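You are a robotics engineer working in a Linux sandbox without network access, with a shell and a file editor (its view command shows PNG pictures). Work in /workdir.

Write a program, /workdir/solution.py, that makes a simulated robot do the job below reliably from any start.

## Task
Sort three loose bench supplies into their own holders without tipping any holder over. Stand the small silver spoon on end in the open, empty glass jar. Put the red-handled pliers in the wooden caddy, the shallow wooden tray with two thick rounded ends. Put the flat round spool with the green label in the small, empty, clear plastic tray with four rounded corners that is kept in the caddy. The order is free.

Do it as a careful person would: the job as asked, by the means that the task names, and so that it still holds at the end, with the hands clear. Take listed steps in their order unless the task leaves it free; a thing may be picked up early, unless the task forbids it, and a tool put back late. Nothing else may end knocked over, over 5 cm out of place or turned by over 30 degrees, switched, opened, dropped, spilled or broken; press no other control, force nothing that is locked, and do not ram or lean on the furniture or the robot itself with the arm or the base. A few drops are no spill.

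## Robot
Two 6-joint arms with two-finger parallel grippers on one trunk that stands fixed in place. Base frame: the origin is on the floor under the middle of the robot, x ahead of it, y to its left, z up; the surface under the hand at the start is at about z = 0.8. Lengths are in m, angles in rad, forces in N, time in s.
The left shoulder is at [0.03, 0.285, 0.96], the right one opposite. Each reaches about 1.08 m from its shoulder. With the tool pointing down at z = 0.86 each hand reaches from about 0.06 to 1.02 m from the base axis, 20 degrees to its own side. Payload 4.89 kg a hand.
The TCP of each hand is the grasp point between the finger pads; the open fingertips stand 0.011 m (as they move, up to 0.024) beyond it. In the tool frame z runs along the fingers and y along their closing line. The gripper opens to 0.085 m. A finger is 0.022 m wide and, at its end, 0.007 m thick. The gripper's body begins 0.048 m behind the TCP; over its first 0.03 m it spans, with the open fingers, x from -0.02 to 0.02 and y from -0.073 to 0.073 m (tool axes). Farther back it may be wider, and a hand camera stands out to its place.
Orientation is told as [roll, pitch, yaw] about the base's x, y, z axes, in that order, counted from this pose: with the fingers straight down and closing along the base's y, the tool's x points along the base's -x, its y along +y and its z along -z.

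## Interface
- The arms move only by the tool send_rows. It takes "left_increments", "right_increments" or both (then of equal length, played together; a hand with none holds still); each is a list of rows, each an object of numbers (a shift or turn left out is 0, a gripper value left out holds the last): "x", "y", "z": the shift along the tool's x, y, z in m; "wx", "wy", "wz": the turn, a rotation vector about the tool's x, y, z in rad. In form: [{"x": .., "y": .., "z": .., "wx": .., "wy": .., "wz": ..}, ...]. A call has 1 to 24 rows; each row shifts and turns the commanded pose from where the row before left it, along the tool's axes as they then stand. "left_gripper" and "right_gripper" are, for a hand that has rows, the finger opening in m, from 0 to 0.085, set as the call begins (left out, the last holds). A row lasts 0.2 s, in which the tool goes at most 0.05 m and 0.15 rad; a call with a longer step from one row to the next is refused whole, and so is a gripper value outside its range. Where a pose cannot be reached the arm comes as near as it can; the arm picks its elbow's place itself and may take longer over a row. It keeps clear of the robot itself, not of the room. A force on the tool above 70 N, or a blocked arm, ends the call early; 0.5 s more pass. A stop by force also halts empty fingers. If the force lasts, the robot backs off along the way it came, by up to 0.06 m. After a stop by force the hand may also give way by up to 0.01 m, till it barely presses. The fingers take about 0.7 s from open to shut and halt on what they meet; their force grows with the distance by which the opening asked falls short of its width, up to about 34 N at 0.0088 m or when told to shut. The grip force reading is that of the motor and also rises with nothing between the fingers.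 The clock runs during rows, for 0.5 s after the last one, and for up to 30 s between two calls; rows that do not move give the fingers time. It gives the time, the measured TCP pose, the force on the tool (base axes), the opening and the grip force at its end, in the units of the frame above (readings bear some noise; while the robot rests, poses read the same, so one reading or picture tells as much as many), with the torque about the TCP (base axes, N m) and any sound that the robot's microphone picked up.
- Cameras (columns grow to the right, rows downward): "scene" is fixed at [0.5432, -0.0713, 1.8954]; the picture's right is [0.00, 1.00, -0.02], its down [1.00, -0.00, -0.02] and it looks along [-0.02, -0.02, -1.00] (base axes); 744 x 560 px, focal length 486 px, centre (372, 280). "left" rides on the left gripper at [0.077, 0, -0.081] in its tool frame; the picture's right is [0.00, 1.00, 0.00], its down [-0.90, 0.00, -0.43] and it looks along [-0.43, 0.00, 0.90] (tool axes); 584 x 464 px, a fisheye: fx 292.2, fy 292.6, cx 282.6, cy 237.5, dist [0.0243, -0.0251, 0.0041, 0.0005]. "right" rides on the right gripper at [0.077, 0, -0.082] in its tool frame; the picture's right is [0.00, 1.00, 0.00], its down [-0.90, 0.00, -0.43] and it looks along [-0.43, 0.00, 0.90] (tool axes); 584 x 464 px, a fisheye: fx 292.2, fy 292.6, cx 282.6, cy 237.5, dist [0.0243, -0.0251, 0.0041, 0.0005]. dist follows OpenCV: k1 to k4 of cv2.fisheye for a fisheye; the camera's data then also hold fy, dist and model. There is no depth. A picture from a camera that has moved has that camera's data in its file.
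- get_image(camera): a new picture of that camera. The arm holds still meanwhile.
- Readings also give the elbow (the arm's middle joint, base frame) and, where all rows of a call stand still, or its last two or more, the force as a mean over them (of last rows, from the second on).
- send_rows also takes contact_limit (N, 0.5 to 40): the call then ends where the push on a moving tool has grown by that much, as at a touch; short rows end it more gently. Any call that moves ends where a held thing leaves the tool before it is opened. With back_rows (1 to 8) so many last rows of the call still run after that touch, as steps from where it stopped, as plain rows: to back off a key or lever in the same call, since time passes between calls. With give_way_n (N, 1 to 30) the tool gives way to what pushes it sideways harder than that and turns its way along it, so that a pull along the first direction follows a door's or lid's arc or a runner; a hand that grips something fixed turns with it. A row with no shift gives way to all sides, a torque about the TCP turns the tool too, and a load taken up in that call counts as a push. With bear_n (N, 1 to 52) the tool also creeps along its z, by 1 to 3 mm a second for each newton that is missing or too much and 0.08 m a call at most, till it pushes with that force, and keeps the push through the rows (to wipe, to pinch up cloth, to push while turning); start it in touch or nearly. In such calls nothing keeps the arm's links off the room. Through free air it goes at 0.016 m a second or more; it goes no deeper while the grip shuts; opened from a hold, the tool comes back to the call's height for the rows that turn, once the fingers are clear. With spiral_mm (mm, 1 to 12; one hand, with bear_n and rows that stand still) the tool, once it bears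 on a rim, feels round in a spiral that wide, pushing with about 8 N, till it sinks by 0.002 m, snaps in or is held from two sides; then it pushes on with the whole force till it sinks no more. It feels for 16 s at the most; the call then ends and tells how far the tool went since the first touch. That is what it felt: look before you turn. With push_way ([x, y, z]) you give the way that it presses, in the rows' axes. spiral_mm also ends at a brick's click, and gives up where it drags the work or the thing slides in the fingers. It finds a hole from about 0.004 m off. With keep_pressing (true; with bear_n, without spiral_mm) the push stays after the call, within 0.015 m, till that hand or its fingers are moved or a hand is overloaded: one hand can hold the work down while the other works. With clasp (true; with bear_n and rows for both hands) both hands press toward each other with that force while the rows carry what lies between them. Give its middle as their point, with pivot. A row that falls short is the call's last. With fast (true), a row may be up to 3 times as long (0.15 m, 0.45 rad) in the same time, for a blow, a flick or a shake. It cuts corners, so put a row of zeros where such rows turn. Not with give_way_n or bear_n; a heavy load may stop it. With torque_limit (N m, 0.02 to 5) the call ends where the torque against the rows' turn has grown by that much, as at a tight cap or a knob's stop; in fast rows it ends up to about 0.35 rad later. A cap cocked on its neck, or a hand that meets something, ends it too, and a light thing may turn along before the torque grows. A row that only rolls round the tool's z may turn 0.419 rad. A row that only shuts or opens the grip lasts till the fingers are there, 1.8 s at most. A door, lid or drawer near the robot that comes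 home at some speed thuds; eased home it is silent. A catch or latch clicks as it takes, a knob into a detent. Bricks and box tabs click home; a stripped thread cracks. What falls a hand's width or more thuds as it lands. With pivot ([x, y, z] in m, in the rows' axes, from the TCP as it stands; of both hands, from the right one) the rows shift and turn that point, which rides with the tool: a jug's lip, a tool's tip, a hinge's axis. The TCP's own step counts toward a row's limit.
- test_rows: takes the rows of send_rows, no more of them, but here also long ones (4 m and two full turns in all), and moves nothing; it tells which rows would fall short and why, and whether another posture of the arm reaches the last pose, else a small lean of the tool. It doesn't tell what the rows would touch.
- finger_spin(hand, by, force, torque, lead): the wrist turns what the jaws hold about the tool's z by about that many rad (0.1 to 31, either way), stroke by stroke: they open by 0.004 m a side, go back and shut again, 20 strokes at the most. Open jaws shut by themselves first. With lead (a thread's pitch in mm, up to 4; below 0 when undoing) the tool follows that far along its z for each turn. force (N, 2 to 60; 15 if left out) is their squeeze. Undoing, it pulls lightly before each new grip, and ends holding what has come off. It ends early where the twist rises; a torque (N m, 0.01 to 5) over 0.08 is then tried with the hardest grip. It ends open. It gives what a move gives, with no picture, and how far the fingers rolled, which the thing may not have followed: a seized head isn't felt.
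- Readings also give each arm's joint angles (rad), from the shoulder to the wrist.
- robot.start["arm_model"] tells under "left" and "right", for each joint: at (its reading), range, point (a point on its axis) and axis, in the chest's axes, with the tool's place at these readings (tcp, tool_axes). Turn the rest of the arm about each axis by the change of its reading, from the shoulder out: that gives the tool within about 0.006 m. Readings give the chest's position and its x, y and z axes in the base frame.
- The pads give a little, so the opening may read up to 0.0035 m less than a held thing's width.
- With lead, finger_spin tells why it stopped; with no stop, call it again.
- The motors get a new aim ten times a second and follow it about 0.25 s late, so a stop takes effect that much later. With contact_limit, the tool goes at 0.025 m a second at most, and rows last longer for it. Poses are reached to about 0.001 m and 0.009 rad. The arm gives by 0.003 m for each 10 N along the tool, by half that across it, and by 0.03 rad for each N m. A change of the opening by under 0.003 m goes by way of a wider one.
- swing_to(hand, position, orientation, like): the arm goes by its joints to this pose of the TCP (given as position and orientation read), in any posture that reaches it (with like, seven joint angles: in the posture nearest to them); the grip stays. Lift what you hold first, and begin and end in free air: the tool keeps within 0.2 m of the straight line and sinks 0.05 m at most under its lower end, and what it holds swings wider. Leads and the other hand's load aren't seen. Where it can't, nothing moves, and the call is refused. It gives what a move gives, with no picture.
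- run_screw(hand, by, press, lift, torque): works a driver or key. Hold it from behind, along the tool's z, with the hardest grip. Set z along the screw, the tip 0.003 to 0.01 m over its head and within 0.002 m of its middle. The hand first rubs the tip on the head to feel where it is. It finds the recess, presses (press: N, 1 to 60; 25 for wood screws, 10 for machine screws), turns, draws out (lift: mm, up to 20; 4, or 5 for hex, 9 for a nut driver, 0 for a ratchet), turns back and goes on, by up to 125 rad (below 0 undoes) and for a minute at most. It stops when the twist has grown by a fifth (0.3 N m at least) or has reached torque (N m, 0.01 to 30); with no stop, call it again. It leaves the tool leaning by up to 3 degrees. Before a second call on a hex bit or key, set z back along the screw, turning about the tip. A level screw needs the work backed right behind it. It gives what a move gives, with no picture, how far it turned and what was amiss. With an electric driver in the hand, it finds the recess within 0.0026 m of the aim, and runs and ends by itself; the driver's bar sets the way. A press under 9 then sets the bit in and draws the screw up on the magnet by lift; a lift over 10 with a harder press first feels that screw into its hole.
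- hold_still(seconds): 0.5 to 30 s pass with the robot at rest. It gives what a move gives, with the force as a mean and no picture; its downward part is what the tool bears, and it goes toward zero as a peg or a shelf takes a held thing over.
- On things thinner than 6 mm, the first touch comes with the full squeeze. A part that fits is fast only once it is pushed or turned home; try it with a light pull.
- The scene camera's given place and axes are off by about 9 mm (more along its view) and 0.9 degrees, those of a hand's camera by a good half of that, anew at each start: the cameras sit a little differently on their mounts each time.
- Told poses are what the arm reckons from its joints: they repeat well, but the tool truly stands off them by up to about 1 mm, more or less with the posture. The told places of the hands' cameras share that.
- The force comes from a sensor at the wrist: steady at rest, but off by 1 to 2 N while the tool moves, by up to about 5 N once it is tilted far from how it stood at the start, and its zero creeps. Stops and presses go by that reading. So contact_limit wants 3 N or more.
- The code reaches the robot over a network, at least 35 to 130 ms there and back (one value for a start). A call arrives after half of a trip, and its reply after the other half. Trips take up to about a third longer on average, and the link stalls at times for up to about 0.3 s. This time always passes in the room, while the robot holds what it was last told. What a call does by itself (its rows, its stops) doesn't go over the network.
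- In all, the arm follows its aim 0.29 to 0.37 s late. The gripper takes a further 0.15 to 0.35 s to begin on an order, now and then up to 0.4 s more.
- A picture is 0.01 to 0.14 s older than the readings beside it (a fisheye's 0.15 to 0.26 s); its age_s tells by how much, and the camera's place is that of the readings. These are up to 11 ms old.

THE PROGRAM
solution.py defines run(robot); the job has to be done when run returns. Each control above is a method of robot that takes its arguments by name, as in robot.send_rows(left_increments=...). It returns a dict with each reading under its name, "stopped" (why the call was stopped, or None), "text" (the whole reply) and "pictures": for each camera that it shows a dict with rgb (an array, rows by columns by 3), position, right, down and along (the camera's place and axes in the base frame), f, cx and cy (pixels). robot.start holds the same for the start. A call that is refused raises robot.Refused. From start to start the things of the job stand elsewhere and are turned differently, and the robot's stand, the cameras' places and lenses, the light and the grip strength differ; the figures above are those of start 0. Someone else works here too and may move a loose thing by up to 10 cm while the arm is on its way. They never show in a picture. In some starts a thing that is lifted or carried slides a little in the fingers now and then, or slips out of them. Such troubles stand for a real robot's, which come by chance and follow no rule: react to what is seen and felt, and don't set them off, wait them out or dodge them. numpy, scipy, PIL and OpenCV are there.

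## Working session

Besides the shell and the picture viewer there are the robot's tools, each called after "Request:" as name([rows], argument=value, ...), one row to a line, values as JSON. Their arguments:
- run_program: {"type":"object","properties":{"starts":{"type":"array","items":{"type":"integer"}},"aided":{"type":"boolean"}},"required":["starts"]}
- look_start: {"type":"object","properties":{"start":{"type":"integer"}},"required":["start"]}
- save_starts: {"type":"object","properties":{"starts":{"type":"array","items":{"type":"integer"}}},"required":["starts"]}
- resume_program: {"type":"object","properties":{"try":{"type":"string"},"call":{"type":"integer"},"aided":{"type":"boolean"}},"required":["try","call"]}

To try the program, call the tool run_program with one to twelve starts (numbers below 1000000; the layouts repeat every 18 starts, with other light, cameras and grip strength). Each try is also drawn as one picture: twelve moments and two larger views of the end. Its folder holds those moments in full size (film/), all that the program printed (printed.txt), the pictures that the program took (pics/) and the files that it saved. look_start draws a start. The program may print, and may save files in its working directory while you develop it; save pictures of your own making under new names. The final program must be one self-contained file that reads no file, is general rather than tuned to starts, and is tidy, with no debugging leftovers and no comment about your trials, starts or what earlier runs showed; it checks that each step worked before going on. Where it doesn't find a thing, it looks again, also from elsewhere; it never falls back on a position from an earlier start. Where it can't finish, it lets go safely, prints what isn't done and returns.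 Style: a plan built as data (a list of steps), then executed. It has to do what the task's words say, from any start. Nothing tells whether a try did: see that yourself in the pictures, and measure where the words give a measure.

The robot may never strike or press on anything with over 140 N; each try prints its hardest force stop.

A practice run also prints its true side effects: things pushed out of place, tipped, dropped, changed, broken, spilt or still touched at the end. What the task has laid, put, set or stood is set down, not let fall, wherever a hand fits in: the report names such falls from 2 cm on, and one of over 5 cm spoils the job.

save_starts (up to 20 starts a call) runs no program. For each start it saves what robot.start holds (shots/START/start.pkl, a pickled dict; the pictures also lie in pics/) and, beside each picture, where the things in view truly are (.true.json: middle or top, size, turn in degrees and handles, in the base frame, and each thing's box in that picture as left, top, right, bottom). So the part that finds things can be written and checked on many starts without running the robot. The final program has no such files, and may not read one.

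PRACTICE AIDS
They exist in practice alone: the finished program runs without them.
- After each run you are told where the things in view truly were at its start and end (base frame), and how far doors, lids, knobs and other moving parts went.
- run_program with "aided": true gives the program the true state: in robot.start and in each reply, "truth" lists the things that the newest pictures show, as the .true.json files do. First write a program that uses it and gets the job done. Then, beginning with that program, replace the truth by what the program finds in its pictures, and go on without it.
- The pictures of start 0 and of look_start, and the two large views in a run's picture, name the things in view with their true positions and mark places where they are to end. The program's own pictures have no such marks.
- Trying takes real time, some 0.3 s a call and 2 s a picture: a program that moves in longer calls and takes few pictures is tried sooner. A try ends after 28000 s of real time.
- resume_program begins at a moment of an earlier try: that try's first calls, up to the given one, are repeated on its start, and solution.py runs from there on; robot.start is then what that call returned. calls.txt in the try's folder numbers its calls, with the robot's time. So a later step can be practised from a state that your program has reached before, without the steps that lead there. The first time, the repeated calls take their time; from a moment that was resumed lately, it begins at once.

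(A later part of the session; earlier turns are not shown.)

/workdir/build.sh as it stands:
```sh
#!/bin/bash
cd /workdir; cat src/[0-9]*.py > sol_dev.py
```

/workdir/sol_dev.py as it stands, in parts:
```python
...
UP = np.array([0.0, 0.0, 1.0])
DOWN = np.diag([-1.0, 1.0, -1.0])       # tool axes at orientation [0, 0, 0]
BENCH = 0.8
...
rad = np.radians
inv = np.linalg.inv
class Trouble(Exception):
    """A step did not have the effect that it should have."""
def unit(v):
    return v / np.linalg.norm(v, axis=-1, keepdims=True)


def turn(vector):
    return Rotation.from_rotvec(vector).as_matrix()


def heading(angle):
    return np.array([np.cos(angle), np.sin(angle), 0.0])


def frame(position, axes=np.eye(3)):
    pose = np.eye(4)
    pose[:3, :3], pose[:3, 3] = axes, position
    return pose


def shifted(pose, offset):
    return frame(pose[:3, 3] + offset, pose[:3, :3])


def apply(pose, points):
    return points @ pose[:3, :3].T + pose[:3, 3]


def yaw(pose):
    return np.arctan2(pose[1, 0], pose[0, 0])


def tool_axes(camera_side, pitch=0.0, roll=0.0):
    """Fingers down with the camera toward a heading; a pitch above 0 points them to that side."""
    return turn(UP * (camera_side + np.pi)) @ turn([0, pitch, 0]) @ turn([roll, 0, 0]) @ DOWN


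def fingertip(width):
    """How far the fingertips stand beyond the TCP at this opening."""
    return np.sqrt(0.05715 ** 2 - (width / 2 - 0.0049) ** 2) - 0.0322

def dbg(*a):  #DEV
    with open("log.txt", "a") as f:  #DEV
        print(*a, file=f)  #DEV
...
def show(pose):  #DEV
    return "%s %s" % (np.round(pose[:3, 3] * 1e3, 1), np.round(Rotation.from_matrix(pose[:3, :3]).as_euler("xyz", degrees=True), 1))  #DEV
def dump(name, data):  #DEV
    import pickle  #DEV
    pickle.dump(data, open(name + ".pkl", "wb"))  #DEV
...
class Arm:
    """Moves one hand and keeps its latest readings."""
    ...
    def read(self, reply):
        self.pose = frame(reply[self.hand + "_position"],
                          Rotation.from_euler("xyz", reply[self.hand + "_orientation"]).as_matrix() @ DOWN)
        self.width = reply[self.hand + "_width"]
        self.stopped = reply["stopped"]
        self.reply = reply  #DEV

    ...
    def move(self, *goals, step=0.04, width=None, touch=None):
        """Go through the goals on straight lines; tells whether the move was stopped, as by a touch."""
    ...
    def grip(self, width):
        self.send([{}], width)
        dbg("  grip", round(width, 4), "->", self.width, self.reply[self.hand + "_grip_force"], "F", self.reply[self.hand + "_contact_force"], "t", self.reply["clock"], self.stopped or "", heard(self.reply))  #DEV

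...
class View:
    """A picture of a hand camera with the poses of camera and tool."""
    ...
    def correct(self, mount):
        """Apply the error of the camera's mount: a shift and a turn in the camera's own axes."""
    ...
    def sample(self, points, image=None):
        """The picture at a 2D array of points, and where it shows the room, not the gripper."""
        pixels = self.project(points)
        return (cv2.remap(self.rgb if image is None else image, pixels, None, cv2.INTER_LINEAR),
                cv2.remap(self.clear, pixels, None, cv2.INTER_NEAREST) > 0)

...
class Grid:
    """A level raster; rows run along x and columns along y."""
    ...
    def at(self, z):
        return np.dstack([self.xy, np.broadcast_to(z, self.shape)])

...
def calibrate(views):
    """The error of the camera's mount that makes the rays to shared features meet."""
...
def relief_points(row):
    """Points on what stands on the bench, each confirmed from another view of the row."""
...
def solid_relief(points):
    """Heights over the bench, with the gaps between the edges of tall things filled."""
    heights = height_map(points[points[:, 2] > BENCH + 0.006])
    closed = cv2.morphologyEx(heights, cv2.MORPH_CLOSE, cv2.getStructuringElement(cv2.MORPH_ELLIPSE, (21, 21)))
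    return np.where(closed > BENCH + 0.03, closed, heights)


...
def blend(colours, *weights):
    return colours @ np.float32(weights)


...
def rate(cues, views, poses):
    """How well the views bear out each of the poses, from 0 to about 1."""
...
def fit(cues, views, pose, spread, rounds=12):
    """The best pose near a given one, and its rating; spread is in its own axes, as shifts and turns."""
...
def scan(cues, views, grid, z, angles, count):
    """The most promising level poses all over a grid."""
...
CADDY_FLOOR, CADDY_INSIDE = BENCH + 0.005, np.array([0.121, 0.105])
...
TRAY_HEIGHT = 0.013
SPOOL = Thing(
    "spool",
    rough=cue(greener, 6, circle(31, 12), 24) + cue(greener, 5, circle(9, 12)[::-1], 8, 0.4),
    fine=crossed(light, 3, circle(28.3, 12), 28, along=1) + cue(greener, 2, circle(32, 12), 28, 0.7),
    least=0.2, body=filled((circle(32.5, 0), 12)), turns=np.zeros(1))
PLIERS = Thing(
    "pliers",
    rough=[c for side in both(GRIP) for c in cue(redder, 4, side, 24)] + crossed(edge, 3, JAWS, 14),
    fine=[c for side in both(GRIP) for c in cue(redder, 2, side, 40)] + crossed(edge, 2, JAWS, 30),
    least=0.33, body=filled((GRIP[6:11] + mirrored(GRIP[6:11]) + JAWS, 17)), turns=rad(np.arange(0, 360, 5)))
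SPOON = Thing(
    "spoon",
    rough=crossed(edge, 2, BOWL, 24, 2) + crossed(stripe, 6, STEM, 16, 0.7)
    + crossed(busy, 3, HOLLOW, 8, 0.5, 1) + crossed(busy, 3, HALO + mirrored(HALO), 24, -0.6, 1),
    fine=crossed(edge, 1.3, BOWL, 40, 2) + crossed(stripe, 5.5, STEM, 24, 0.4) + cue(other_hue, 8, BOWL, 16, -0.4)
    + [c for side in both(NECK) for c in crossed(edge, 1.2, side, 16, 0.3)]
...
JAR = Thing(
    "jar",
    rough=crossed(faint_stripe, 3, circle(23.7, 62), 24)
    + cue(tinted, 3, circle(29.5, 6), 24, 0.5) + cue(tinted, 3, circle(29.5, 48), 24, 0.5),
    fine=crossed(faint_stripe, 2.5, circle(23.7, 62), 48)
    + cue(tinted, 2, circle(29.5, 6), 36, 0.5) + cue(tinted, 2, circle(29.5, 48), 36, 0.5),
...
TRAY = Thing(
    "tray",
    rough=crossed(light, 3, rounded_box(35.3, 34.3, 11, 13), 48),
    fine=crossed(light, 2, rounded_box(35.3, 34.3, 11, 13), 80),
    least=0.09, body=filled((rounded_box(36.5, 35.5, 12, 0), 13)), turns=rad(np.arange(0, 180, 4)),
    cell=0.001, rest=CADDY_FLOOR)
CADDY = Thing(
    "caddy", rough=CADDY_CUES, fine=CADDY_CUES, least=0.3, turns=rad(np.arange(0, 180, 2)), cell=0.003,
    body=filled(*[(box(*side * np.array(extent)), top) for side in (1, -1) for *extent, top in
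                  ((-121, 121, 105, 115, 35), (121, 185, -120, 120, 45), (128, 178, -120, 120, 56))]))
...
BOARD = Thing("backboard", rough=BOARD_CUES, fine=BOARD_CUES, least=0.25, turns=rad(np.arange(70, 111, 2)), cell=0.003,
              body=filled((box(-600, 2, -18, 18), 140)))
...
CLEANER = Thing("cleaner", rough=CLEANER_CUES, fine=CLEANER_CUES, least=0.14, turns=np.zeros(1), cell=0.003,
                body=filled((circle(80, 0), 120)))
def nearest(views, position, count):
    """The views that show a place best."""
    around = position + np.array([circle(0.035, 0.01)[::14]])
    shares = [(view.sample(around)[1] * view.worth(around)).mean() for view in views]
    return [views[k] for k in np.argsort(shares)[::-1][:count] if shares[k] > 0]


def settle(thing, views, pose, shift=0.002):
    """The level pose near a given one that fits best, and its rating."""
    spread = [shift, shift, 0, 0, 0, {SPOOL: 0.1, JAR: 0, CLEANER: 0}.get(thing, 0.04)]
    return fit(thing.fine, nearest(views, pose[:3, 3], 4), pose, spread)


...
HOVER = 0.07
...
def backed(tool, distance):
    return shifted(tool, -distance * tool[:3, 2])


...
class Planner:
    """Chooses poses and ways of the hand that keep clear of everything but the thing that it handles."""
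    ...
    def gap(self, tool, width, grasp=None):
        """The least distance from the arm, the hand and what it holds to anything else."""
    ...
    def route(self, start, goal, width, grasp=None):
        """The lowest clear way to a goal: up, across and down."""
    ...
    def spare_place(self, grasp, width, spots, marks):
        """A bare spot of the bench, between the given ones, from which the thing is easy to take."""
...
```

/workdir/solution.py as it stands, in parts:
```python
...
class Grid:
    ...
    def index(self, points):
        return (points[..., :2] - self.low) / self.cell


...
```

```bash
cd /workdir && python - <<'E'
p='src/60_things.py'; s=open(p).read()
a=s.index("def settle(")
s=s[:a]+'''def refine(thing, views, pose, spread):
    """The pose near a given one that fits best, and its rating; a round thing keeps its heading."""
    spread, start = np.array(spread), pose
    if len(thing.turns) == 1:
        spread[5] = 0
    if spread[:3].max() > 0.0025:
        pose = fit(thing.rough, views, pose, spread, 5)[0]
        spread = np.minimum(spread, [0.002, 0.002, 0.003, 0.05, 0.05, 0.04])
    if thing is not SPOOL:
        return fit(thing.fine, views, pose, spread)
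    pose = fit(thing.fine[-1:], views, pose, spread, 5)[0]
    spins = np.array([pose @ frame(0, turn(UP * angle)) for angle in np.arange(12) * np.pi / 168])
    pose, rating = fit(thing.fine, views, spins[rate(thing.fine, views, spins).argmax()], spread / 2 + [0, 0, 0, 0, 0, 0.02])
    return pose @ frame(0, turn(-UP * yaw(inv(start) @ pose))), rating


def settle(thing, views, pose, shift=0.002):
    """The same for a thing that lies level."""
    return refine(thing, nearest(views, pose[:3, 3], 4), pose, [shift, shift, 0, 0, 0, 0.04])


def candidates(thing, views, low, high):
    """Poses in a region that a thing may have, with their ratings."""
    poses = scan(thing.rough, views, Grid(low, high, thing.cell), thing.rest, thing.turns, 7 if thing is SPOON else 4)
    return [settle(thing, views, pose) for pose in poses]


def apart(thing, first, second):
    """How far any part of a thing lies from itself in two poses."""
    return np.linalg.norm(apply(first - second, thing.body[::50]), axis=1).max()
'''
open(p,'w').write(s)
E
cat > src/80_work.py <<'E'

# ---------------------------------------------------------------- the work

# Camera places over the bench: x, y, z, and the camera's side and the pitch in degrees.
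ROW = [(0.23, -0.14, 1.17, 180, 22), (0.29, -0.20, 1.17, 180, 20), (0.355, -0.14, 1.17, 180, 15),
       (0.42, -0.20, 1.17, 180, 10), (0.485, -0.14, 1.17, 180, 5), (0.55, -0.20, 1.17, 180, 0),
       (0.615, -0.14, 1.17, 180, 0), (0.68, -0.20, 1.16, 180, -5), (0.745, -0.13, 1.15, 180, -15),
       (0.80, -0.19, 1.12, 180, -20)]
TOUR = [(0.55, -0.28, 1.12, -90, 0), (0.36, -0.28, 1.14, -100, 10), *ROW, (0.72, -0.02, 1.12, 90, 0),
        (0.48, 0.0, 1.12, 90, -15), (0.50, 0.15, 1.12, 170, 15), (0.36, 0.13, 1.12, 180, -5)]
PARKED = frame([0.45, 0.48, 1.25], tool_axes(rad(200)))
REGIONS = {BOARD: ((0.1, -0.6), (0.8, 0.1)), CLEANER: ((0.2, -0.6), (1.0, 0.1)), CADDY: ((0.15, -0.2), (0.85, 0.5))}
WORKTOP = ((0.13, -0.42), (1.2, 0.2))
LOOKOUTS = {TRAY: (0.065, 0, 0.085), CADDY: (0.04, 0, 0.16), JAR: (0.035, 0.05, 0.15)}   # in the tool frame
SLIDES = {SPOOL: (0.004, 0.004, 0.003, 0.04, 0.04, 0), PLIERS: (0.007, 0.002, 0.003, 0.03, 0.08, 0.04),
          SPOON: (0.005, 0.001, 0.002, 0.1, 0.1, 0.04)}


def camera_at(position, side, pitch):
    axes = tool_axes(side, pitch)
    return frame(position - axes @ [0.077, 0, -0.082], axes)


class Worker:
    """Does the steps of the plan with the right hand, and keeps what it has seen."""

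    def __init__(self, robot):
        self.arm, self.idle = Arm(robot, "right"), Arm(robot, "left")
        self.mount = np.zeros(6)
        self.points = np.zeros((0, 3))      # on edges that belong to none of the things
        self.poses = {}
        self.lost = set()                   # things that are not where they were last seen
        self.bare = []                      # places of the bench where something has lain
        self.thing = self.grasp = None      # what the hand holds, and how
        self.seen = []  #DEV

    # ------------------------------------------------------------ looking

    def look(self):
        picture = self.arm.picture()
        self.seen.append((self.arm.pose, self.arm.width))  #DEV
        dump("seen", dict(seen=self.seen, mount=self.mount))  #DEV
        dbg("  look", len(self.seen) - 1)  #DEV
        return View(picture, self.arm.pose, self.arm.width, self.mount)

    def tour(self):
        views = []
        for *position, side, pitch in TOUR:
            goal = camera_at(position, rad(side), rad(pitch))
            if self.poses and not views:
                self.travel(goal)
            else:
                self.go(goal)
            views.append(self.look())
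        return views

    def look_down(self, spot, height):
        """A view from as nearly above a spot as the arm reaches."""
        inward = unit((self.arm.linkage.foot - spot) * [1, 1, 0])
        planner = self.planner()
        for rise, pull in itertools.product((0, 0.04, 0.08), sorted(np.arange(-0.2, 0.4, 0.02), key=abs)):
            goal = camera_at([*(spot + pull * inward)[:2], BENCH + height + rise], np.arctan2(inward[1], inward[0]),
                             rad(15) - np.arctan2(pull, height))
            if planner.gap(goal, self.arm.width, self.grasp and self.grasp.pose) > 0.02:
                self.travel(goal)
                return self.look()
        raise Trouble("the camera cannot be brought over the place")

    def find(self, thing, views, low, high):
        """Search a region for a thing and note its pose; tells whether it was found."""
        options = candidates(thing, views, low, high)
        if thing in (SPOON, JAR):
            taken = [apply(self.poses[other], other.body[::9])[:, :2] for other in (SPOOL, PLIERS) if other in self.poses]
            core = np.array([0.047 * (thing is SPOON), 0, 0])
            options = [(pose, rating) for pose, rating in options
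                       if all(np.linalg.norm(body - apply(pose, core)[:2], axis=1).min() > 0.008 for body in taken)]
        if thing in self.poses and thing not in self.lost:
            pose, rating = settle(thing, views, self.poses[thing], 0.003)
            options.append((pose, rating + 0.04))
        options.sort(key=lambda option: -option[1])
        dbg(" find", thing.name, len(views), [(round(float(r), 2), show(p)) for p, r in options[:1]], [round(float(r), 2) for p, r in options], "moved", thing in self.poses and options and round(apart(thing, options[0][0], self.poses[thing]) * 1e3, 1))  #DEV
        if not options or options[0][1] < thing.least:
            return False
        first = thing not in self.poses
        self.poses[thing] = options[0][0]
        self.lost.discard(thing)
        if first and thing in (SPOOL, PLIERS, SPOON, JAR):
            self.bare.append(self.poses[thing][:3, 3])
            self.points = self.without(thing, self.points)
        return True

    def find_near(self, thing, views, reach=0.12):
        around = reach + abs(thing.body[:, :2]).max() + 0.02
        return self.find(thing, views, self.poses[thing][:2, 3] - around, self.poses[thing][:2, 3] + around)

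    def hunt(self, thing):
        """Look for a thing from more and more places until it is found."""
        if thing in self.poses:
            self.lost.add(thing)
            spot, views = self.poses[thing][:3, 3], []
            for height, offsets in ((0.24, ((0, 0), (0.04, 0.06))), (0.28, ((0.11, -0.07), (-0.09, -0.06), (-0.04, 0.12)))):
                views += [self.look_down(spot + [*offset, 0], height) for offset in offsets]
                if self.find_near(thing, views, height - 0.1):
                    return
        for views in (self.tour, lambda: [self.look_down(np.array([x, y, BENCH]), 0.22)
                                          for x in np.arange(0.28, 1.1, 0.13) for y in (-0.22, -0.06)]):
            if self.find(thing, views(), *REGIONS.get(thing, WORKTOP)):
                return
        raise Trouble(f"the {thing.name} is not to be seen")

    def without(self, thing, points):
        body = apply(self.poses[thing], thing.body[::5])
        return points[(cKDTree(body[:, :2]).query(points[:, :2])[0] > 0.012) | (points[:, 2] > body[:, 2].max() + 0.015)]

    def see_held(self, view):
        """Measure how the thing lies in the fingers."""
        pose, rating = refine(self.thing, [view], view.tool @ inv(self.grasp.pose), SLIDES[self.thing])
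        dbg(" held", self.thing.name, round(rating, 2), "change", show(self.grasp.pose @ inv(view.tool) @ pose))  #DEV
        if rating > 0.6 * self.thing.least:
            self.grasp = self.grasp._replace(pose=inv(pose) @ view.tool)

    # ------------------------------------------------------------ moving

    def planner(self, thing=None):
        return Planner(self.arm.linkage, solid_relief(self.points), self.poses, thing or self.thing)

    def go(self, *goals, **options):
        """Move, and make sure that nothing was met and nothing was lost."""
        stopped = self.arm.move(*goals, **options)
        self.check_hold()
        if stopped:
            raise Trouble("the hand met something on its way")

    def travel(self, goal, width=None):
        corners = self.planner().route(self.arm.pose, goal, max(width or 0, self.arm.width), self.grasp and self.grasp.pose)
        self.go(*corners, step=0.03 if self.thing else 0.04, width=width)

    def lower(self, goal):
        """Feel the way to a pose; tells how far short of it the hand was stopped."""
        way = goal[:3, 3] - self.arm.pose[:3, 3]
        near = shifted(goal, -0.006 * unit(way))
        stopped = np.linalg.norm(way) > 0.01 and self.arm.move(near, step=0.005, touch=4)
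        stopped = stopped or self.arm.move(goal, step=0.0015, touch=4)
        self.check_hold()
        return (goal[:3, 3] - self.arm.pose[:3, 3]) @ unit(way) if stopped else 0.0

    def check_hold(self):
        if self.thing and self.arm.width < 0.001:
            thing = self.thing
            self.put_note()
            self.lost.add(thing)
            raise Trouble(f"the {thing.name} slipped out of the fingers")

    def put_note(self):
        """Note that the thing is no longer held, but lies below the hand."""
        pose = self.arm.pose @ inv(self.grasp.pose)
        self.poses[self.thing] = frame([*pose[:2, 3], BENCH], turn(UP * yaw(pose)))
        self.thing = self.grasp = None

    def release(self, slack):
        self.arm.grip(self.arm.width + slack)
        self.put_note()
        self.go(backed(self.arm.pose, HOVER), step=0.012)

    # ------------------------------------------------------------ steps

    def survey_bench(self):
        self.idle.move(PARKED)
        views = self.tour()
        self.mount = calibrate(views)
        for view in views:
            view.correct(self.mount)
        self.points = relief_points([view for view, place in zip(views, TOUR) if place in ROW])
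        for thing in (BOARD, CLEANER, CADDY, SPOOL, PLIERS, SPOON, JAR):
            self.find(thing, views, *REGIONS.get(thing, WORKTOP))

    def survey_caddy(self):
        if CADDY not in self.poses:
            self.hunt(CADDY)
        spots = apply(self.poses[CADDY], np.array([(-0.09, -0.03, 0), (-0.035, 0.03, 0), (0.025, -0.03, 0), (0.08, 0.03, 0)]))
        views = [self.look_down(spot, 0.25) for spot in spots]
        if not self.find_near(CADDY, views):
            self.hunt(CADDY)
            raise Trouble("the caddy was not where it had been")
        caddy = self.poses[CADDY]
        inner, outer = apply(inv(caddy), relief_points(views)), apply(inv(caddy), self.points)
        inner = inner[(abs(inner[:, :2]) < CADDY_INSIDE - 0.01).all(1) & (inner[:, 2] > CADDY_FLOOR - BENCH + 0.007)]
        outer = outer[(abs(outer[:, :2]) > CADDY.body[:, :2].max(0) + 0.008).any(1)]
        self.points = apply(caddy, np.vstack([inner, outer, floor_marks(views, caddy)]))
        dump("map", dict(points=self.points, poses={t.name: p for t, p in self.poses.items()}))  #DEV
        if not self.find(TRAY, views, caddy[:2, 3] - 0.17, caddy[:2, 3] + 0.17):
            self.poses[TRAY] = frame([*caddy[:2, 3], TRAY.rest])
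            self.lost.add(TRAY)

    def take(self, thing):
        """Pick a thing up, looking at it once more from above and once more before the fingers shut."""
        for _ in range(4):
            if thing not in self.poses or thing in self.lost:
                self.hunt(thing)
            grasp, before = self.planner(thing).grasp(), self.poses[thing]
            dbg(" grasp", thing.name, round(grasp.cost, 1), show(grasp.pose), grasp.opening, grasp.direct)  #DEV
            self.travel(backed(before @ grasp.pose, HOVER), grasp.opening)
            if not self.find_near(thing, [self.look()]):
                self.lost.add(thing)
            elif apart(thing, before, self.poses[thing]) < 0.008 or thing is SPOOL and np.linalg.norm((before - self.poses[thing])[:3, 3]) < 0.008:
                break
        else:
            raise Trouble(f"the {thing.name} does not stay in sight")
        if thing is SPOOL:
            self.poses[thing][:3, :3] = before[:3, :3]
        goal = self.poses[thing] @ grasp.pose
        self.go(backed(goal, 0.05), step=0.015)
        if self.lower(shifted(goal, -0.002 * UP * (thing is SPOON))) > 0.0045:
            raise Trouble(f"the fingers met something over the {thing.name}")
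        if self.arm.stopped:
            self.go(shifted(self.arm.pose, 0.001 * UP))
        pose, rating = settle(thing, [self.look()], self.poses[thing], 0.003)
        dbg(" bottom", round(rating, 2), show(inv(self.poses[thing]) @ pose))  #DEV
        if rating < 0.6 * thing.least or apart(thing, pose, self.poses[thing]) > 0.007:
            self.lost.add(thing)
            raise Trouble(f"the {thing.name} does not lie between the fingers")
        self.arm.grip(0)
        if not max(0.001, grasp.width - 0.007) < self.arm.width < grasp.width + 0.005:
            self.arm.grip(grasp.opening)
            self.lost.add(thing)
            raise Trouble(f"the fingers did not shut on the {thing.name}")
        self.thing, self.grasp = thing, grasp._replace(pose=shifted(grasp.pose, UP * (self.arm.pose - goal)[2, 3]))
        self.go(backed(self.arm.pose, HOVER), step=0.015)
        self.see_held(self.look())

    def set_aside(self):
        """Lay what the hand holds on a bare spot of the bench."""
        marks = cKDTree(self.points[:, :2])
        pose = self.planner().spare_place(self.grasp.pose, self.arm.width, np.array(self.bare), marks)[1]
        if pose is None:
            raise Trouble(f"there is no bare spot for the {self.thing.name}")
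        dbg(" aside", show(pose))  #DEV
        self.travel(shifted(pose, 0.04 * UP) @ self.grasp.pose)
        self.see_held(self.look())
        self.lower(shifted(pose, -0.003 * UP) @ self.grasp.pose)
        self.release(0.015)

    def fetch(self, thing, holder):
        """Get a thing into the hand in such a way that it can go into its holder."""
        if holder not in self.poses or holder in self.lost:
            self.hunt(holder)
        for _ in range(3):
            if not self.thing:
                self.take(thing)
            if self.grasp.direct and self.planner().place(self.grasp.pose, self.arm.width)[1] is not None:
                return
            self.set_aside()
        raise Trouble(f"no grasp of the {thing.name} suits the {holder.name}")

    def place(self):
        _, pose, way = self.planner().place(self.grasp.pose, self.arm.width)
        if pose is None:
            raise Trouble(f"the {self.thing.name} cannot be put in as it is held")
        dbg(" place", round(_, 1), show(pose))  #DEV
        return pose, way

    def carry(self, thing, holder):
        """Bring the thing to its holder, and make sure of the holder's place."""
        for _ in range(3):
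            tool, before = self.place()[0] @ self.grasp.pose, self.poses[holder]
            axes = turn(np.cross(UP, tool[:3, 2]) * (holder is JAR)) @ tool[:3, :3]
            planner = self.planner()
            lookouts = (frame(before[:3, 3] - axes @ LOOKOUTS[holder] + rise * UP, axes) for rise in np.arange(0, 0.15, 0.01))
            lookout = next((each for each in lookouts if planner.gap(each, self.arm.width, self.grasp.pose) > 0.017), None)
            if lookout is None:
                view = self.look_down(before[:3, 3] + [0, 0.05, 0], 0.26)
            else:
                self.travel(lookout)
                view = self.look()
            self.see_held(view)
            if not self.find_near(holder, [view]):
                self.hunt(holder)
            elif np.linalg.norm((before - self.poses[holder])[:3, 3]) < 0.012:
                return
        raise Trouble(f"the {holder.name} does not stay in sight")

    def seat_spool(self, thing, holder):
        pose, way = self.place()
        self.travel(pose @ self.grasp.pose)
        rim = frame(self.poses[TRAY][:3, 3] + TRAY_HEIGHT * UP, pose[:3, :3])
        self.go(shifted(rim, 0.022 * UP) @ self.grasp.pose, step=0.008)
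        self.go(shifted(rim, 0.011 * UP) @ self.grasp.pose, step=0.005, touch=4)
        view = self.look()
        self.see_held(view)
        dbg(" tray again", [(show(inv(self.poses[TRAY]) @ p), round(r, 2)) for p, r in [settle(TRAY, [view], self.poses[TRAY])]])  #DEV
        for height in (0.006, 0.003):
            self.go(shifted(rim, height * UP) @ self.grasp.pose, step=0.003, touch=4)
        tips = self.arm.pose[2, 3] - fingertip(self.arm.width)
        self.lower(shifted(self.arm.pose, UP * (rim[2, 3] + 0.0005 - tips)))
        depth = rim[2, 3] - (self.arm.pose @ inv(self.grasp.pose))[2, 3]
        dbg(" depth", round(depth, 4))  #DEV
        if self.arm.stopped and depth < 0.002:
            raise Trouble("the spool rests on the tray's rim")
        self.release(0.0045)

    def hover(self):
        """Come to the mouth of the holder; gives the pose in which the thing is to rest."""
        pose, way = self.place()
        self.travel(shifted(pose, way) @ self.grasp.pose)
        for _ in range(3):
            before = self.grasp.pose
            view = self.look()
            self.see_held(view)
            dbg(" jar again", [(show(inv(self.poses[JAR]) @ p), round(r, 2)) for p, r in [settle(JAR, [view], self.poses[JAR], 0.003)]]) if self.thing is SPOON else None  #DEV
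            self.go(shifted(pose, way) @ self.grasp.pose, step=0.01)
            if apart(self.thing, inv(before), inv(self.grasp.pose)) < 0.004:
                break
        return pose

    def lay_pliers(self, thing, holder):
        pose = self.hover()
        if self.lower(shifted(pose, -0.003 * UP) @ self.grasp.pose) > 0.013:
            raise Trouble("the pliers do not get down to the caddy's floor")
        self.release(0.01)

    def stand_spoon(self, thing, holder):
        pose = self.hover()
        if self.lower(shifted(pose, 0.003 * pose[:3, 0]) @ self.grasp.pose) > 0.012:
            self.go(shifted(self.arm.pose, -0.09 * pose[:3, 0]), step=0.015)
            raise Trouble("the spoon does not get down to the jar's floor")
        self.release(0.02)
        self.poses[SPOON] = pose

    def check_spool(self, thing, holder):
        views = [self.look(), self.look_down(self.poses[TRAY][:3, 3], 0.2)]
        tray, tray_rating = settle(TRAY, views, self.poses[TRAY])
        pose, rating = refine(SPOOL, views, shifted(self.poses[TRAY], 0.001 * UP), [0.003, 0.003, 0.003, 0.06, 0.06, 0])
        dbg(" check spool", round(rating, 2), show(inv(tray) @ pose), round(tray_rating, 2))  #DEV
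        self.poses[SPOOL] = pose

    def check_pliers(self, thing, holder):
        views = [self.look(), self.look_down(self.poses[PLIERS][:3, 3], 0.24)]
        pose, rating = refine(PLIERS, views, shifted(self.poses[PLIERS], 0.005 * UP), [0.005, 0.005, 0.002, 0.04, 0.04, 0.08])
        dbg(" check pliers", round(rating, 2), show(inv(self.poses[CADDY]) @ pose))  #DEV
        self.poses[PLIERS] = pose

    def check_spoon(self, thing, holder):
        views = [self.look()] + [self.look_down(self.poses[JAR][:3, 3] + offset, 0.3) for offset in ([0, 0.07, 0], [-0.07, 0, 0])]

    def regain(self):
        """Get the hand into free air after a step has failed."""
        if self.arm.pose[2, 3] < BENCH + 0.11:
            self.arm.move(backed(self.arm.pose, HOVER), step=0.012)

    def withdraw(self):
        if self.thing:
            self.set_aside()
        self.travel(frame([0.5, -0.2, BENCH + 0.33], DOWN))


def floor_marks(views, caddy):
    """Points, in the caddy's frame, on the flat things that differ in hue from its floor."""
    points = Grid(0.008 - CADDY_INSIDE, CADDY_INSIDE - 0.008, 0.002).at(CADDY_FLOOR - BENCH + 0.003)
    votes = 0
    for view in views:
        colours, clear = view.sample(apply(caddy, points), view.logs)
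        warmth = blend(colours, 1, 0, -1)
        votes = votes + clear * np.where(warmth < 0.62 * np.median(warmth[clear]), 1, -1)
    return points[ndimage.binary_opening(votes > 0, np.ones((2, 2)))] + 0.004 * UP


# ---------------------------------------------------------------- the plan

Step = collections.namedtuple("Step", "text actions things attempts")

PLAN = [
    Step("survey the bench", [Worker.survey_bench], (), 2),
    Step("look into the caddy", [Worker.survey_caddy], (), 2),
    Step("put the spool in the clear tray",
         [Worker.fetch, Worker.carry, Worker.seat_spool, Worker.check_spool], (SPOOL, TRAY), 3),
    Step("put the pliers in the caddy",
         [Worker.fetch, Worker.carry, Worker.lay_pliers, Worker.check_pliers], (PLIERS, CADDY), 3),
    Step("stand the spoon in the jar",
         [Worker.fetch, Worker.carry, Worker.stand_spoon, Worker.check_spoon], (SPOON, JAR), 3),
    Step("take the hand away", [Worker.withdraw], (), 2),
]


def perform(worker, step):
    """Go through a step's actions, from the first again if one fails; gives the last trouble, or None."""
    trouble = None
    for _ in range(step.attempts):
        try:
            for action in step.actions:
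                dbg("==", action.__name__, [t.name for t in step.things])  #DEV
                action(worker, *step.things)
            return None
        except Trouble as error:
            trouble = error
            print(f"{step.text}: {error}")
            dbg("!!", error)  #DEV
            worker.regain()
    if worker.thing:
        try:
            worker.set_aside()
        except Trouble as error:
            print(error)
    return trouble


def run(robot):
    worker = Worker(robot)
    for step in PLAN:
        trouble = perform(worker, step)
        if trouble:
            print(f"Not done: {step.text} ({trouble}).")
E
./build.sh && cp sol_dev.py solution.py && python -c "import solution" && wc -l solution.py
```

```text
1303 solution.py
```

Request:
run_program(starts=[13])

```text
start 13: the program ran to its end; ended at 438 s after 231 calls; force stops 0; side effects: none; picture: runs/006_start13/film.png
truly, at the start (base frame, m): bead spoon middle [0.455, -0.148, 0.807], turned 0.0 degrees; empty bead jar middle [0.776, -0.208, 0.839], turned 160.0 degrees; pliers middle [1.024, -0.08, 0.808], turned 5.0 degrees; wooden caddy middle [0.571, 0.126, 0.828], turned 83.0 degrees; stretch cord spool middle [0.665, -0.187, 0.806], turned 121.0 degrees; clear spool tray middle [0.623, 0.038, 0.812], turned 83.0 degrees; ultrasonic cleaner plug middle [0.458, -0.3, 0.885], turned 90.0 degrees; glue carton middle [0.651, 0.165, 0.818], turned 83.0 degrees; bead reamer middle [0.616, 0.187, 0.81], turned 82.0 degrees; tweezer leg middle [0.567, 0.217, 0.809], turned to -0.0 degrees (shut 0.0, open 2.0); steel tweezers middle [0.572, 0.218, 0.806], turned 16.0 degrees; beading wire spool middle [0.591, 0.109, 0.812], turned 32.0 degrees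; spool plug middle [0.539, 0.085, 0.811], turned 90.0 degrees; marked zip packet middle [0.744, 0.231, 0.817], turned 136.0 degrees; clear thread spool middle [0.547, 0.038, 0.81], turned 90.0 degrees; leaf charm middle [0.772, 0.154, 0.812], turned 94.0 degrees
truly, at the end (base frame, m): bead spoon middle [0.487, -0.15, 0.807], turned -129.0 degrees; empty bead jar middle [0.776, -0.208, 0.839], turned 160.0 degrees; pliers middle [0.596, -0.173, 0.808], turned -147.0 degrees; wooden caddy middle [0.571, 0.126, 0.828], turned 83.0 degrees; stretch cord spool middle [0.691, -0.233, 0.806], turned 122.0 degrees; clear spool tray middle [0.623, 0.038, 0.812], turned 83.0 degrees; ultrasonic cleaner plug middle [0.458, -0.3, 0.885], turned 90.0 degrees; ultrasonic cleaner cord middle [0.546, -0.328, 0.811]; cleaner lid middle [0.731, -0.35, 0.916], turned to -0.0 degrees (shut 0.0, open 100.0); UV resin lamp plug middle [0.458, 0.61, 0.885], turned 90.0 degrees; needle case cap middle [0.679, -0.038, 0.818], turned 83.0 degrees; clear thread spool middle [0.547, 0.038, 0.81], turned 90.0 degrees; ultrasonic cleaner middle [0.747, -0.35, 0.855], turned 90.0 degrees; spool plug middle [0.539, 0.085, 0.811], turned 90.0 degrees
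truly, parts that move: tweezer leg turns from 0 (shut) to 2 (open) degrees: -0 at the start, -0 to -0 on the way, -0 at the end; cleaner lid turns from 0 (shut) to 100 (open) degrees: -0 at the start, -0 to -0 on the way, -0 at the end; cleaner start key slides from 0 (shut) to 2 (open) mm: -0 at the start, -0 to -0 on the way, -0 at the end
put the spool in the clear tray: the spool does not lie between the fingers
put the spool in the clear tray: the hand cannot get at the spool
put the spool in the clear tray: the hand cannot get at the spool
Not done: put the spool in the clear tray (the hand cannot get at the spool).
put the pliers in the caddy: the pliers do not get down to the caddy's floor
put the pliers in the caddy: the pliers do not get down to the caddy's floor
put the pliers in the caddy: the pliers do not get down to the caddy's floor
Not done: put the pliers in the caddy (the pliers do not get down to the caddy's floor).
stand the spoon in the jar: the spoon cannot be put in as it is held
stand the spoon in the jar: no grasp of the spoon suits the jar
stand the spoon in the jar: the spoon cannot be put in as it is held
Not done: stand the spoon in the jar (the spoon cannot be put in as it is held).
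```

```bash
cd /workdir; wc -l sol_dev.py src/*; awk '/== survey_caddy/{f=1} f||/find|mount/' runs/006_start13/log.txt | grep -v "  look" | cut -c1-210 | head -120
```

```text
  1303 sol_dev.py
    63 src/10_head.py
    11 src/15_dev.py
   117 src/20_arm.py
   157 src/30_view.py
    80 src/40_map.py
   156 src/50_fit.py
   141 src/60_things.py
   167 src/70_plan.py
   411 src/80_work.py
  2606 total
mount [-5.3 -5.6 -6.1 -1.6 -7.  -0.7] 1715 px 0.27
 find backboard 16 [(0.37, '[ 430.1 -238.1  800. ] [ 0.   0.  89.9]')] [0.37, 0.1, 0.08, 0.06] moved False
 find cleaner 16 [(0.21, '[ 728.5 -347.1  800. ] [0. 0. 0.]')] [0.21, 0.08, 0.07, 0.05] moved False
 find caddy 16 [(0.42, '[568.6 127.9 800. ] [ 0.   0.  83.2]')] [0.42, 0.22, 0.19, 0.08] moved False
 find spool 16 [(0.48, '[ 666.1 -186.2  800. ] [ 0.  0. -0.]')] [0.48, 0.04, 0.03, 0.03] moved False
 find pliers 16 [(0.44, '[1028.3  -70.7  800. ] [0.  0.  5.6]')] [0.44, 0.22, 0.21, 0.2] moved False
 find spoon 16 [(0.42, '[ 455.8 -147.3  800. ] [ 0.   0.  -0.2]')] [0.42, 0.32, 0.26, 0.21, 0.17] moved False
 find jar 16 [(0.5, '[ 777.5 -207.4  800. ] [0. 0. 0.]')] [0.5, 0.23, 0.14, 0.11] moved False
== survey_caddy []
  move r 15  [0.6278 0.0692 0.9504] err [-0.2 -0.5 -0.5] [ 0.003  0.003 -0.001] w 0.0852 F [-0.6, 0.0, 0.8] t 86.8  
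  move r 5  [0.5708 0.1362 0.9504] err [ 0.2  0.3 -0.5] [-0.001 -0.003 -0.005] w 0.0852 F [-0.5, 0.1, 0.9] t 90.2  
  move r 4  [0.6287 0.1796 0.9549] err [-0.9  0.8 -0.5] [-0.001 -0.002  0.003] w 0.0852 F [-0.4, 0.4, 0.1] t 93.3  
  move r 5  [0.5655 0.2329 0.961 ] err [-0.1 -0.3  0.5] [-0.005 -0.001  0.002] w 0.0852 F [-1.0, 0.0, 0.8] t 96.6  
 find caddy 4 [(0.5, '[571.3 128.2 800. ] [ 0.   0.  83.4]')] [0.5, 0.46, 0.3, 0.27, 0.2] moved 3.6
 find tray 4 [(0.3, '[623.3  40.8 805. ] [ 0.   0.  83.8]')] [0.3, 0.15, 0.12, 0.09] moved False
== fetch ['spool', 'tray']
  grasp options 36 direct 3.7 any 0.0
 grasp spool 0 [ 0.   0.  24.1] [180.   0. 180.] 0.083 True
  move r 14  [ 0.6666 -0.1861  0.8917] err [ 0.5  0.1 -2.4] [0.007 0.002 0.003] w 0.0852 F [-0.3, 0.3, -0.1] t 109.1  
 find spool 1 [(0.74, '[ 666.3 -186.1  800. ] [ 0.  0. -0.]')] [0.74, 0.7, 0.07, 0.07, 0.06] moved 0.2
  move r 2  [ 0.6666 -0.1858  0.8747] err [0.3 0.3 0.6] [-0.006  0.002 -0.005] w 0.0852 F [-0.7, 0.7, 0.5] t 111.5  
  move r 9 touch [ 0.6664 -0.1857  0.8296] err [ 0.1  0.4 -0.5] [ 0.    -0.003  0.003] w 0.0852 F [-1.3, 0.4, 0.2] t 114.0  
  move r 4 touch [ 0.6663 -0.1858  0.8238] err [ 0.   0.3 -0.3] [0.007 0.    0.003] w 0.0852 F [-0.3, 0.0, 0.7] t 115.5  
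 bottom 0.05 [  3.  -12.9   0. ] [ 0.  0. -0.]
!! the spool does not lie between the fingers
  move r 6  [ 0.6658 -0.1865  0.894 ] err [-0.5 -0.2  0.2] [-0. -0.  0.] w 0.0852 F [-0.6, 0.5, 0.1] t 118.7  
== fetch ['spool', 'tray']
  move r 8  [ 0.7166 -0.167   0.9404] err [ 0.7 -0.  -0.5] [-0.005  0.002 -0.006] w 0.0852 F [-1.2, -0.2, 0.1] t 121.6  
  move r 4  [ 0.7541 -0.1034  0.9409] err [-0.6  0.7  0. ] [-0.005  0.001  0.002] w 0.0852 F [-1.0, -0.1, -0.1] t 124.8  
 find spool 2 [(0.58, '[ 692.7 -231.7  800. ] [0. 0. 0.]')] [0.58, 0.15, 0.07, 0.05] moved 52.6
  grasp options 0 direct inf any []
!! the hand cannot get at the spool
== fetch ['spool', 'tray']
  grasp options 0 direct inf any []
!! the hand cannot get at the spool
== fetch ['pliers', 'caddy']
  grasp options 36 direct 16.0 any 5.6
 grasp pliers 5.2 [-24.    0.   27.1] [180.  30. 180.] 0.061 True
  move r 14  [ 0.9701 -0.0758  0.8885] err [0.6 0.6 0.8] [ 0.008 -0.001 -0.001] w 0.0612 F [-0.2, 1.4, 0.6] t 140.2  
 find pliers 1 [(0.48, '[1026.7  -70.6  800. ] [0.  0.  5.6]')] [0.48, 0.45, 0.24, 0.23, 0.2] moved 1.6
  move r 2  [ 0.9777 -0.0752  0.8706] err [-0.1  0.2  0.2] [-0.001 -0.006 -0.001] w 0.0612 F [-0.5, 2.2, 1.1] t 143.0  
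  move r 9 touch [ 0.9996 -0.0734  0.8324] err [-0.1 -0.1  0.1] [-0.004  0.001  0.004] w 0.0612 F [-0.1, 1.8, 1.4] t 145.5  
  move r 5 touch [ 1.0028 -0.0732  0.8273] err [ 0.1 -0.2  0.2] [ 0.004  0.006 -0.004] w 0.0612 F [-0.6, 1.6, 0.4] t 147.2  
 bottom 0.35 [ 1.3 -0.1  0. ] [ 0.   0.  -0.4]
  grip 0 -> 0.0524 28.3 F [-0.8, 1.7, 0.9] t 150.4  
  move r 5  [ 0.9679 -0.0765  0.8875] err [-0.1 -0.1 -1. ] [-0.     0.001  0.   ] w 0.0524 F [-0.5, 1.7, -1.4] t 152.4  
 held pliers 0.51 change [-9.5  1.5  4.3] [ 0.6 -3.   0.3]
== carry ['pliers', 'caddy']
 place 12.8 [533.9 152.6 805. ] [ 0.   0.  28.4]
  move r 20  [0.5366 0.1109 0.9587] err [-1.3 -1.4 -2. ] [ 0.003 -0.003  0.002] w 0.0524 F [-0.7, 1.3, -0.9] t 163.7  
 held pliers 0.5 change [ 0.3 -1.4 -0.3] [ 1.  -0.2 -1.1]
 find caddy 1 [(0.43, '[565.7 124.5 800. ] [ 0.   0.  82.9]')] [0.43, 0.39, 0.32, 0.12, 0.07] moved 8.6
== lay_pliers ['pliers', 'caddy']
 place 9.4 [533.5 156.7 805. ] [ 0.   0.  27.9]
  move r 5  [0.5217 0.1508 0.8989] err [ 0.4 -0.  -0.6] [-0.     0.001  0.001] w 0.0524 F [-0.2, 1.7, -1.0] t 170.5  
 held pliers 0.44 change [-0.4  1.  -0.5] [-0.4  0.2  0.7]
  move r 1  [0.5224 0.1499 0.8997] err [ 0.3 -0.2 -0.2] [-0.003 -0.006  0.005] w 0.0524 F [-0.4, 0.9, -2.0] t 172.7  
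  move r 14 touch [0.5221 0.1495 0.85  ] err [-0.  -0.6 17.1] [ 0.005 -0.    -0.004] w 0.0524 F [-1.2, 1.6, 1.5] t 175.8 stopped in row 13 (right hand): the force on the tool changed by as much as was asked; th
!! the pliers do not get down to the caddy's floor
  move r 6  [0.4927 0.1354 0.912 ] err [-0.6 -0.2 -0.3] [-0.006  0.008 -0.001] w 0.0524 F [-0.4, 2.1, -1.1] t 177.7  
== fetch ['pliers', 'caddy']
== carry ['pliers', 'caddy']
 place 8.4 [534.  160.7 805. ] [ 0.   0.  27.9]
  move r 5  [0.5312 0.1108 0.9616] err [-0.2  0.7  0.9] [ 0.002 -0.011 -0.001] w 0.0524 F [-0.5, 1.8, -1.4] t 184.3  
 held pliers 0.46 change [-1.3 -0.9 -0. ] [-1.4  4.1 -0.8]
 find caddy 1 [(0.43, '[565.7 126.1 800. ] [ 0.   0.  83.2]')] [0.43, 0.39, 0.32, 0.1, 0.08] moved 2.4
== lay_pliers ['pliers', 'caddy']
 place 9.2 [533.3 158.2 805. ] [ 0.   0.  28.2]
  move r 6  [0.521  0.1517 0.8991] err [-0.4  0.3  0.1] [-0.002  0.004  0.003] w 0.0524 F [-0.8, 1.1, -0.9] t 191.2  
 held pliers 0.42 change [-0.1  0.3 -0.1] [-0.7 -0.   0.5]
  move r 1  [0.5218 0.1507 0.8989] err [ 0.1 -0.4 -0.2] [-0.002 -0.004  0.002] w 0.0524 F [-0.5, 1.4, -1.3] t 193.4  
  move r 14 touch [0.5216 0.1516 0.8495] err [-0.1  0.6 17.4] [0.006 0.    0.003] w 0.0524 F [-0.7, 2.1, -1.4] t 196.6 stopped in row 13 (right hand): the force on the tool changed by as much as was asked; the 
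!! the pliers do not get down to the caddy's floor
  move r 6  [0.4893 0.1329 0.9091] err [-0.9 -0.3 -0.2] [-0.001  0.003 -0.009] w 0.0524 F [-0.7, 1.9, -1.5] t 198.5  
== fetch ['pliers', 'caddy']
== carry ['pliers', 'caddy']
 place 8.1 [533.3 158.2 805. ] [ 0.   0.  28.2]
  move r 5  [0.5246 0.1017 0.9575] err [ 0.4  0.6 -0.1] [-0.002 -0.002  0.004] w 0.0524 F [-0.4, 2.6, -0.6] t 204.8  
 held pliers 0.42 change [-0.8 -0.3 -1. ] [ 1.7  3.7 -0.5]
 find caddy 1 [(0.42, '[565.4 128.7 800. ] [ 0.   0.  83.1]')] [0.42, 0.38, 0.3, 0.14, 0.07] moved 2.8
== lay_pliers ['pliers', 'caddy']
 place 12.3 [530.7 140.9 805. ] [ 0.   0.  23.1]
  move r 5  [0.5171 0.135  0.8993] err [-0.3 -0.3  0. ] [ 0.004 -0.002  0.002] w 0.0524 F [0.3, 1.8, -0.8] t 211.3  
 held pliers 0.39 change [-0.2  0.7 -0.5] [-0.3  0.2  0.4]
  move r 1  [0.5173 0.1353 0.8997] err [-0.4  0.6 -0. ] [-0.003  0.001  0.   ] w 0.0524 F [0.0, 1.9, -1.4] t 213.4  
  move r 14 touch [0.5189 0.1348 0.8497] err [ 1.2  0.1 17. ] [-0.003 -0.001 -0.001] w 0.0524 F [-0.9, 1.6, 0.4] t 216.6 stopped in row 13 (right hand): the force on the tool changed by as much as was asked; th
!! the pliers do not get down to the caddy's floor
  move r 6  [0.4808 0.119  0.9069] err [-0.9 -0.7 -0.1] [-0.001  0.002 -0.   ] w 0.0524 F [-0.9, 2.1, -1.8] t 218.5  
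 aside [ 610.1 -173.8  800. ] [   0.    0. -148.]
  move r 33  [ 0.6224 -0.1655  0.8639] err [ 0.5  0.2 -0.8] [0.007 0.004 0.001] w 0.0524 F [-1.3, -0.4, -1.9] t 228.7  
 held pliers 0.38 change [-5.1 -1.4  0.1] [-0.5  4.1 -1. ]
  move r 8 touch [ 0.6201 -0.167   0.8277] err [0.2 0.9 0.9] [-0.001 -0.003 -0.001] w 0.0524 F [-0.2, -0.4, 0.9] t 232.2  
  move r 5 touch [ 0.6202 -0.167   0.8276] err [0.7 1.3 6.7] [-0.001 -0.003 -0.001] w 0.0524 F [-0.8, -0.9, 0.5] t 233.4 stopped in row 3 (right hand): the force on the tool changed by as much as was asked; the
  grip 0.0674 -> 0.0676 0.1 F [-1.1, -0.9, -0.4] t 234.7  
  move r 6  [ 0.6568 -0.1437  0.8821] err [-0.2 -0.8  0.1] [-0.  0.  0.] w 0.0676 F [-1.2, 0.0, -0.5] t 236.7  
== fetch ['spoon', 'jar']
  grasp options 230 direct 10.0 any 2.5
 grasp spoon 1.1 [-26.8   0.3  27.1] [180. -19.  -6.] 0.024 True
  move r 49  [ 0.4068 -0.1442  0.894 ] err [0.4 0.3 0.7] [-0. -0.  0.] w 0.0236 F [-0.5, 1.5, 0.3] t 251.2  
 find spoon 1 [(0.39, '[ 456.3 -147.8  800. ] [0.  0.  0.5]')] [0.39, 0.35, 0.31, 0.29, 0.28, 0.27, 0.23, 0.22] moved 1.4
  move r 2  [ 0.4124 -0.1466  0.8745] err [-0.9 -0.4  0.1] [-0.    -0.    -0.001] w 0.0236 F [-0.5, 1.8, 0.0] t 255.3  
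  move r 10 touch [ 0.4275 -0.1473  0.8308] err [-0.1  0.3 -0. ] [-0.    -0.    -0.003] w 0.0236 F [-0.1, 0.7, 0.5] t 258.0  
  move r 5 touch [ 0.4296 -0.148   0.8259] err [ 0.1 -0.3  0.8] [-0.    -0.     0.006] w 0.0236 F [-0.2, 1.0, 0.9] t 259.9 stopped in row 5 (right hand): the force on the tool changed by as much as was asked; t
  move r 1  [ 0.4293 -0.1479  0.8272] err [-0.3  0.1  0.3] [ 0.002 -0.     0.001] w 0.0236 F [-0.4, 1.2, 0.3] t 260.8  
 bottom 0.42 [-1.  -0.3  0. ] [ 0.  0. -0.]
  grip 0 -> 0.0076 28.9 F [-0.1, 1.5, 0.9] t 263.6  
  move r 5  [ 0.407  -0.1459  0.8936] err [ 0.4 -0.1  0.1] [-0. -0.  0.] w 0.0076 F [-0.6, 1.0, -0.4] t 265.3  
 held spoon 0.42 change [-1.5 -2.4 -0.1] [-1.6 -3.1 -4.5]
 aside [ 488.3 -150.8  800. ] [   0.    0. -128.]
  move r 21  [ 0.5029 -0.1322  0.8687] err [ 0.  -0.3 -0. ] [0.002 0.006 0.003] w 0.0076 F [-0.6, 0.1, 0.1] t 273.8  
 held spoon 0.56 change [-2.4 -1.8  2.7] [-1.2  3.5  0.9]
  move r 9 touch [ 0.504  -0.1334  0.8273] err [ 0.4  0.  -0.4] [ 0.001 -0.004 -0.003] w 0.0076 F [-0.6, -0.6, 2.3] t 277.7  
  move r 4 touch [ 0.5041 -0.1332  0.8273] err [0.4 0.4 5.6] [ 0.002 -0.002 -0.005] w 0.0076 F [-0.6, 0.4, 1.2] t 278.9 stopped in row 3 (right hand): the force on the tool changed by as much as was asked; the 
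  grip 0.0226 -> 0.0223 0.1 F [-0.5, 0.1, 0.5] t 280.2  
  move r 6  [ 0.5162 -0.1132  0.8934] err [-0.2  0.5  0. ] [-0.001 -0.001  0.001] w 0.0223 F [0.1, 0.1, -0.4] t 282.1  
  grasp options 234 direct 6.6 any 0.0
 grasp spoon 0.0 [-28.2   0.   27.2] [180. -26.  -0.] 0.024 True
  move r 4  [ 0.5247 -0.1043  0.89  ] err [-0.4 -0.3 -0.1] [-0.006 -0.003 -0.001] w 0.0244 F [-1.3, -0.1, -0.3] t 287.4  
 find spoon 1 [(0.52, '[ 490.3 -150.9  800. ] [   0.     0.  -130.6]')] [0.52, 0.48, 0.31, 0.22, 0.07, 0.0, 0.0] moved 4.6
  move r 2  [ 0.5237 -0.1126  0.8719] err [ 0.8  0.2 -0.3] [0.002 0.004 0.005] w 0.0244 F [-0.7, 0.6, 0.3] t 291.5  
```

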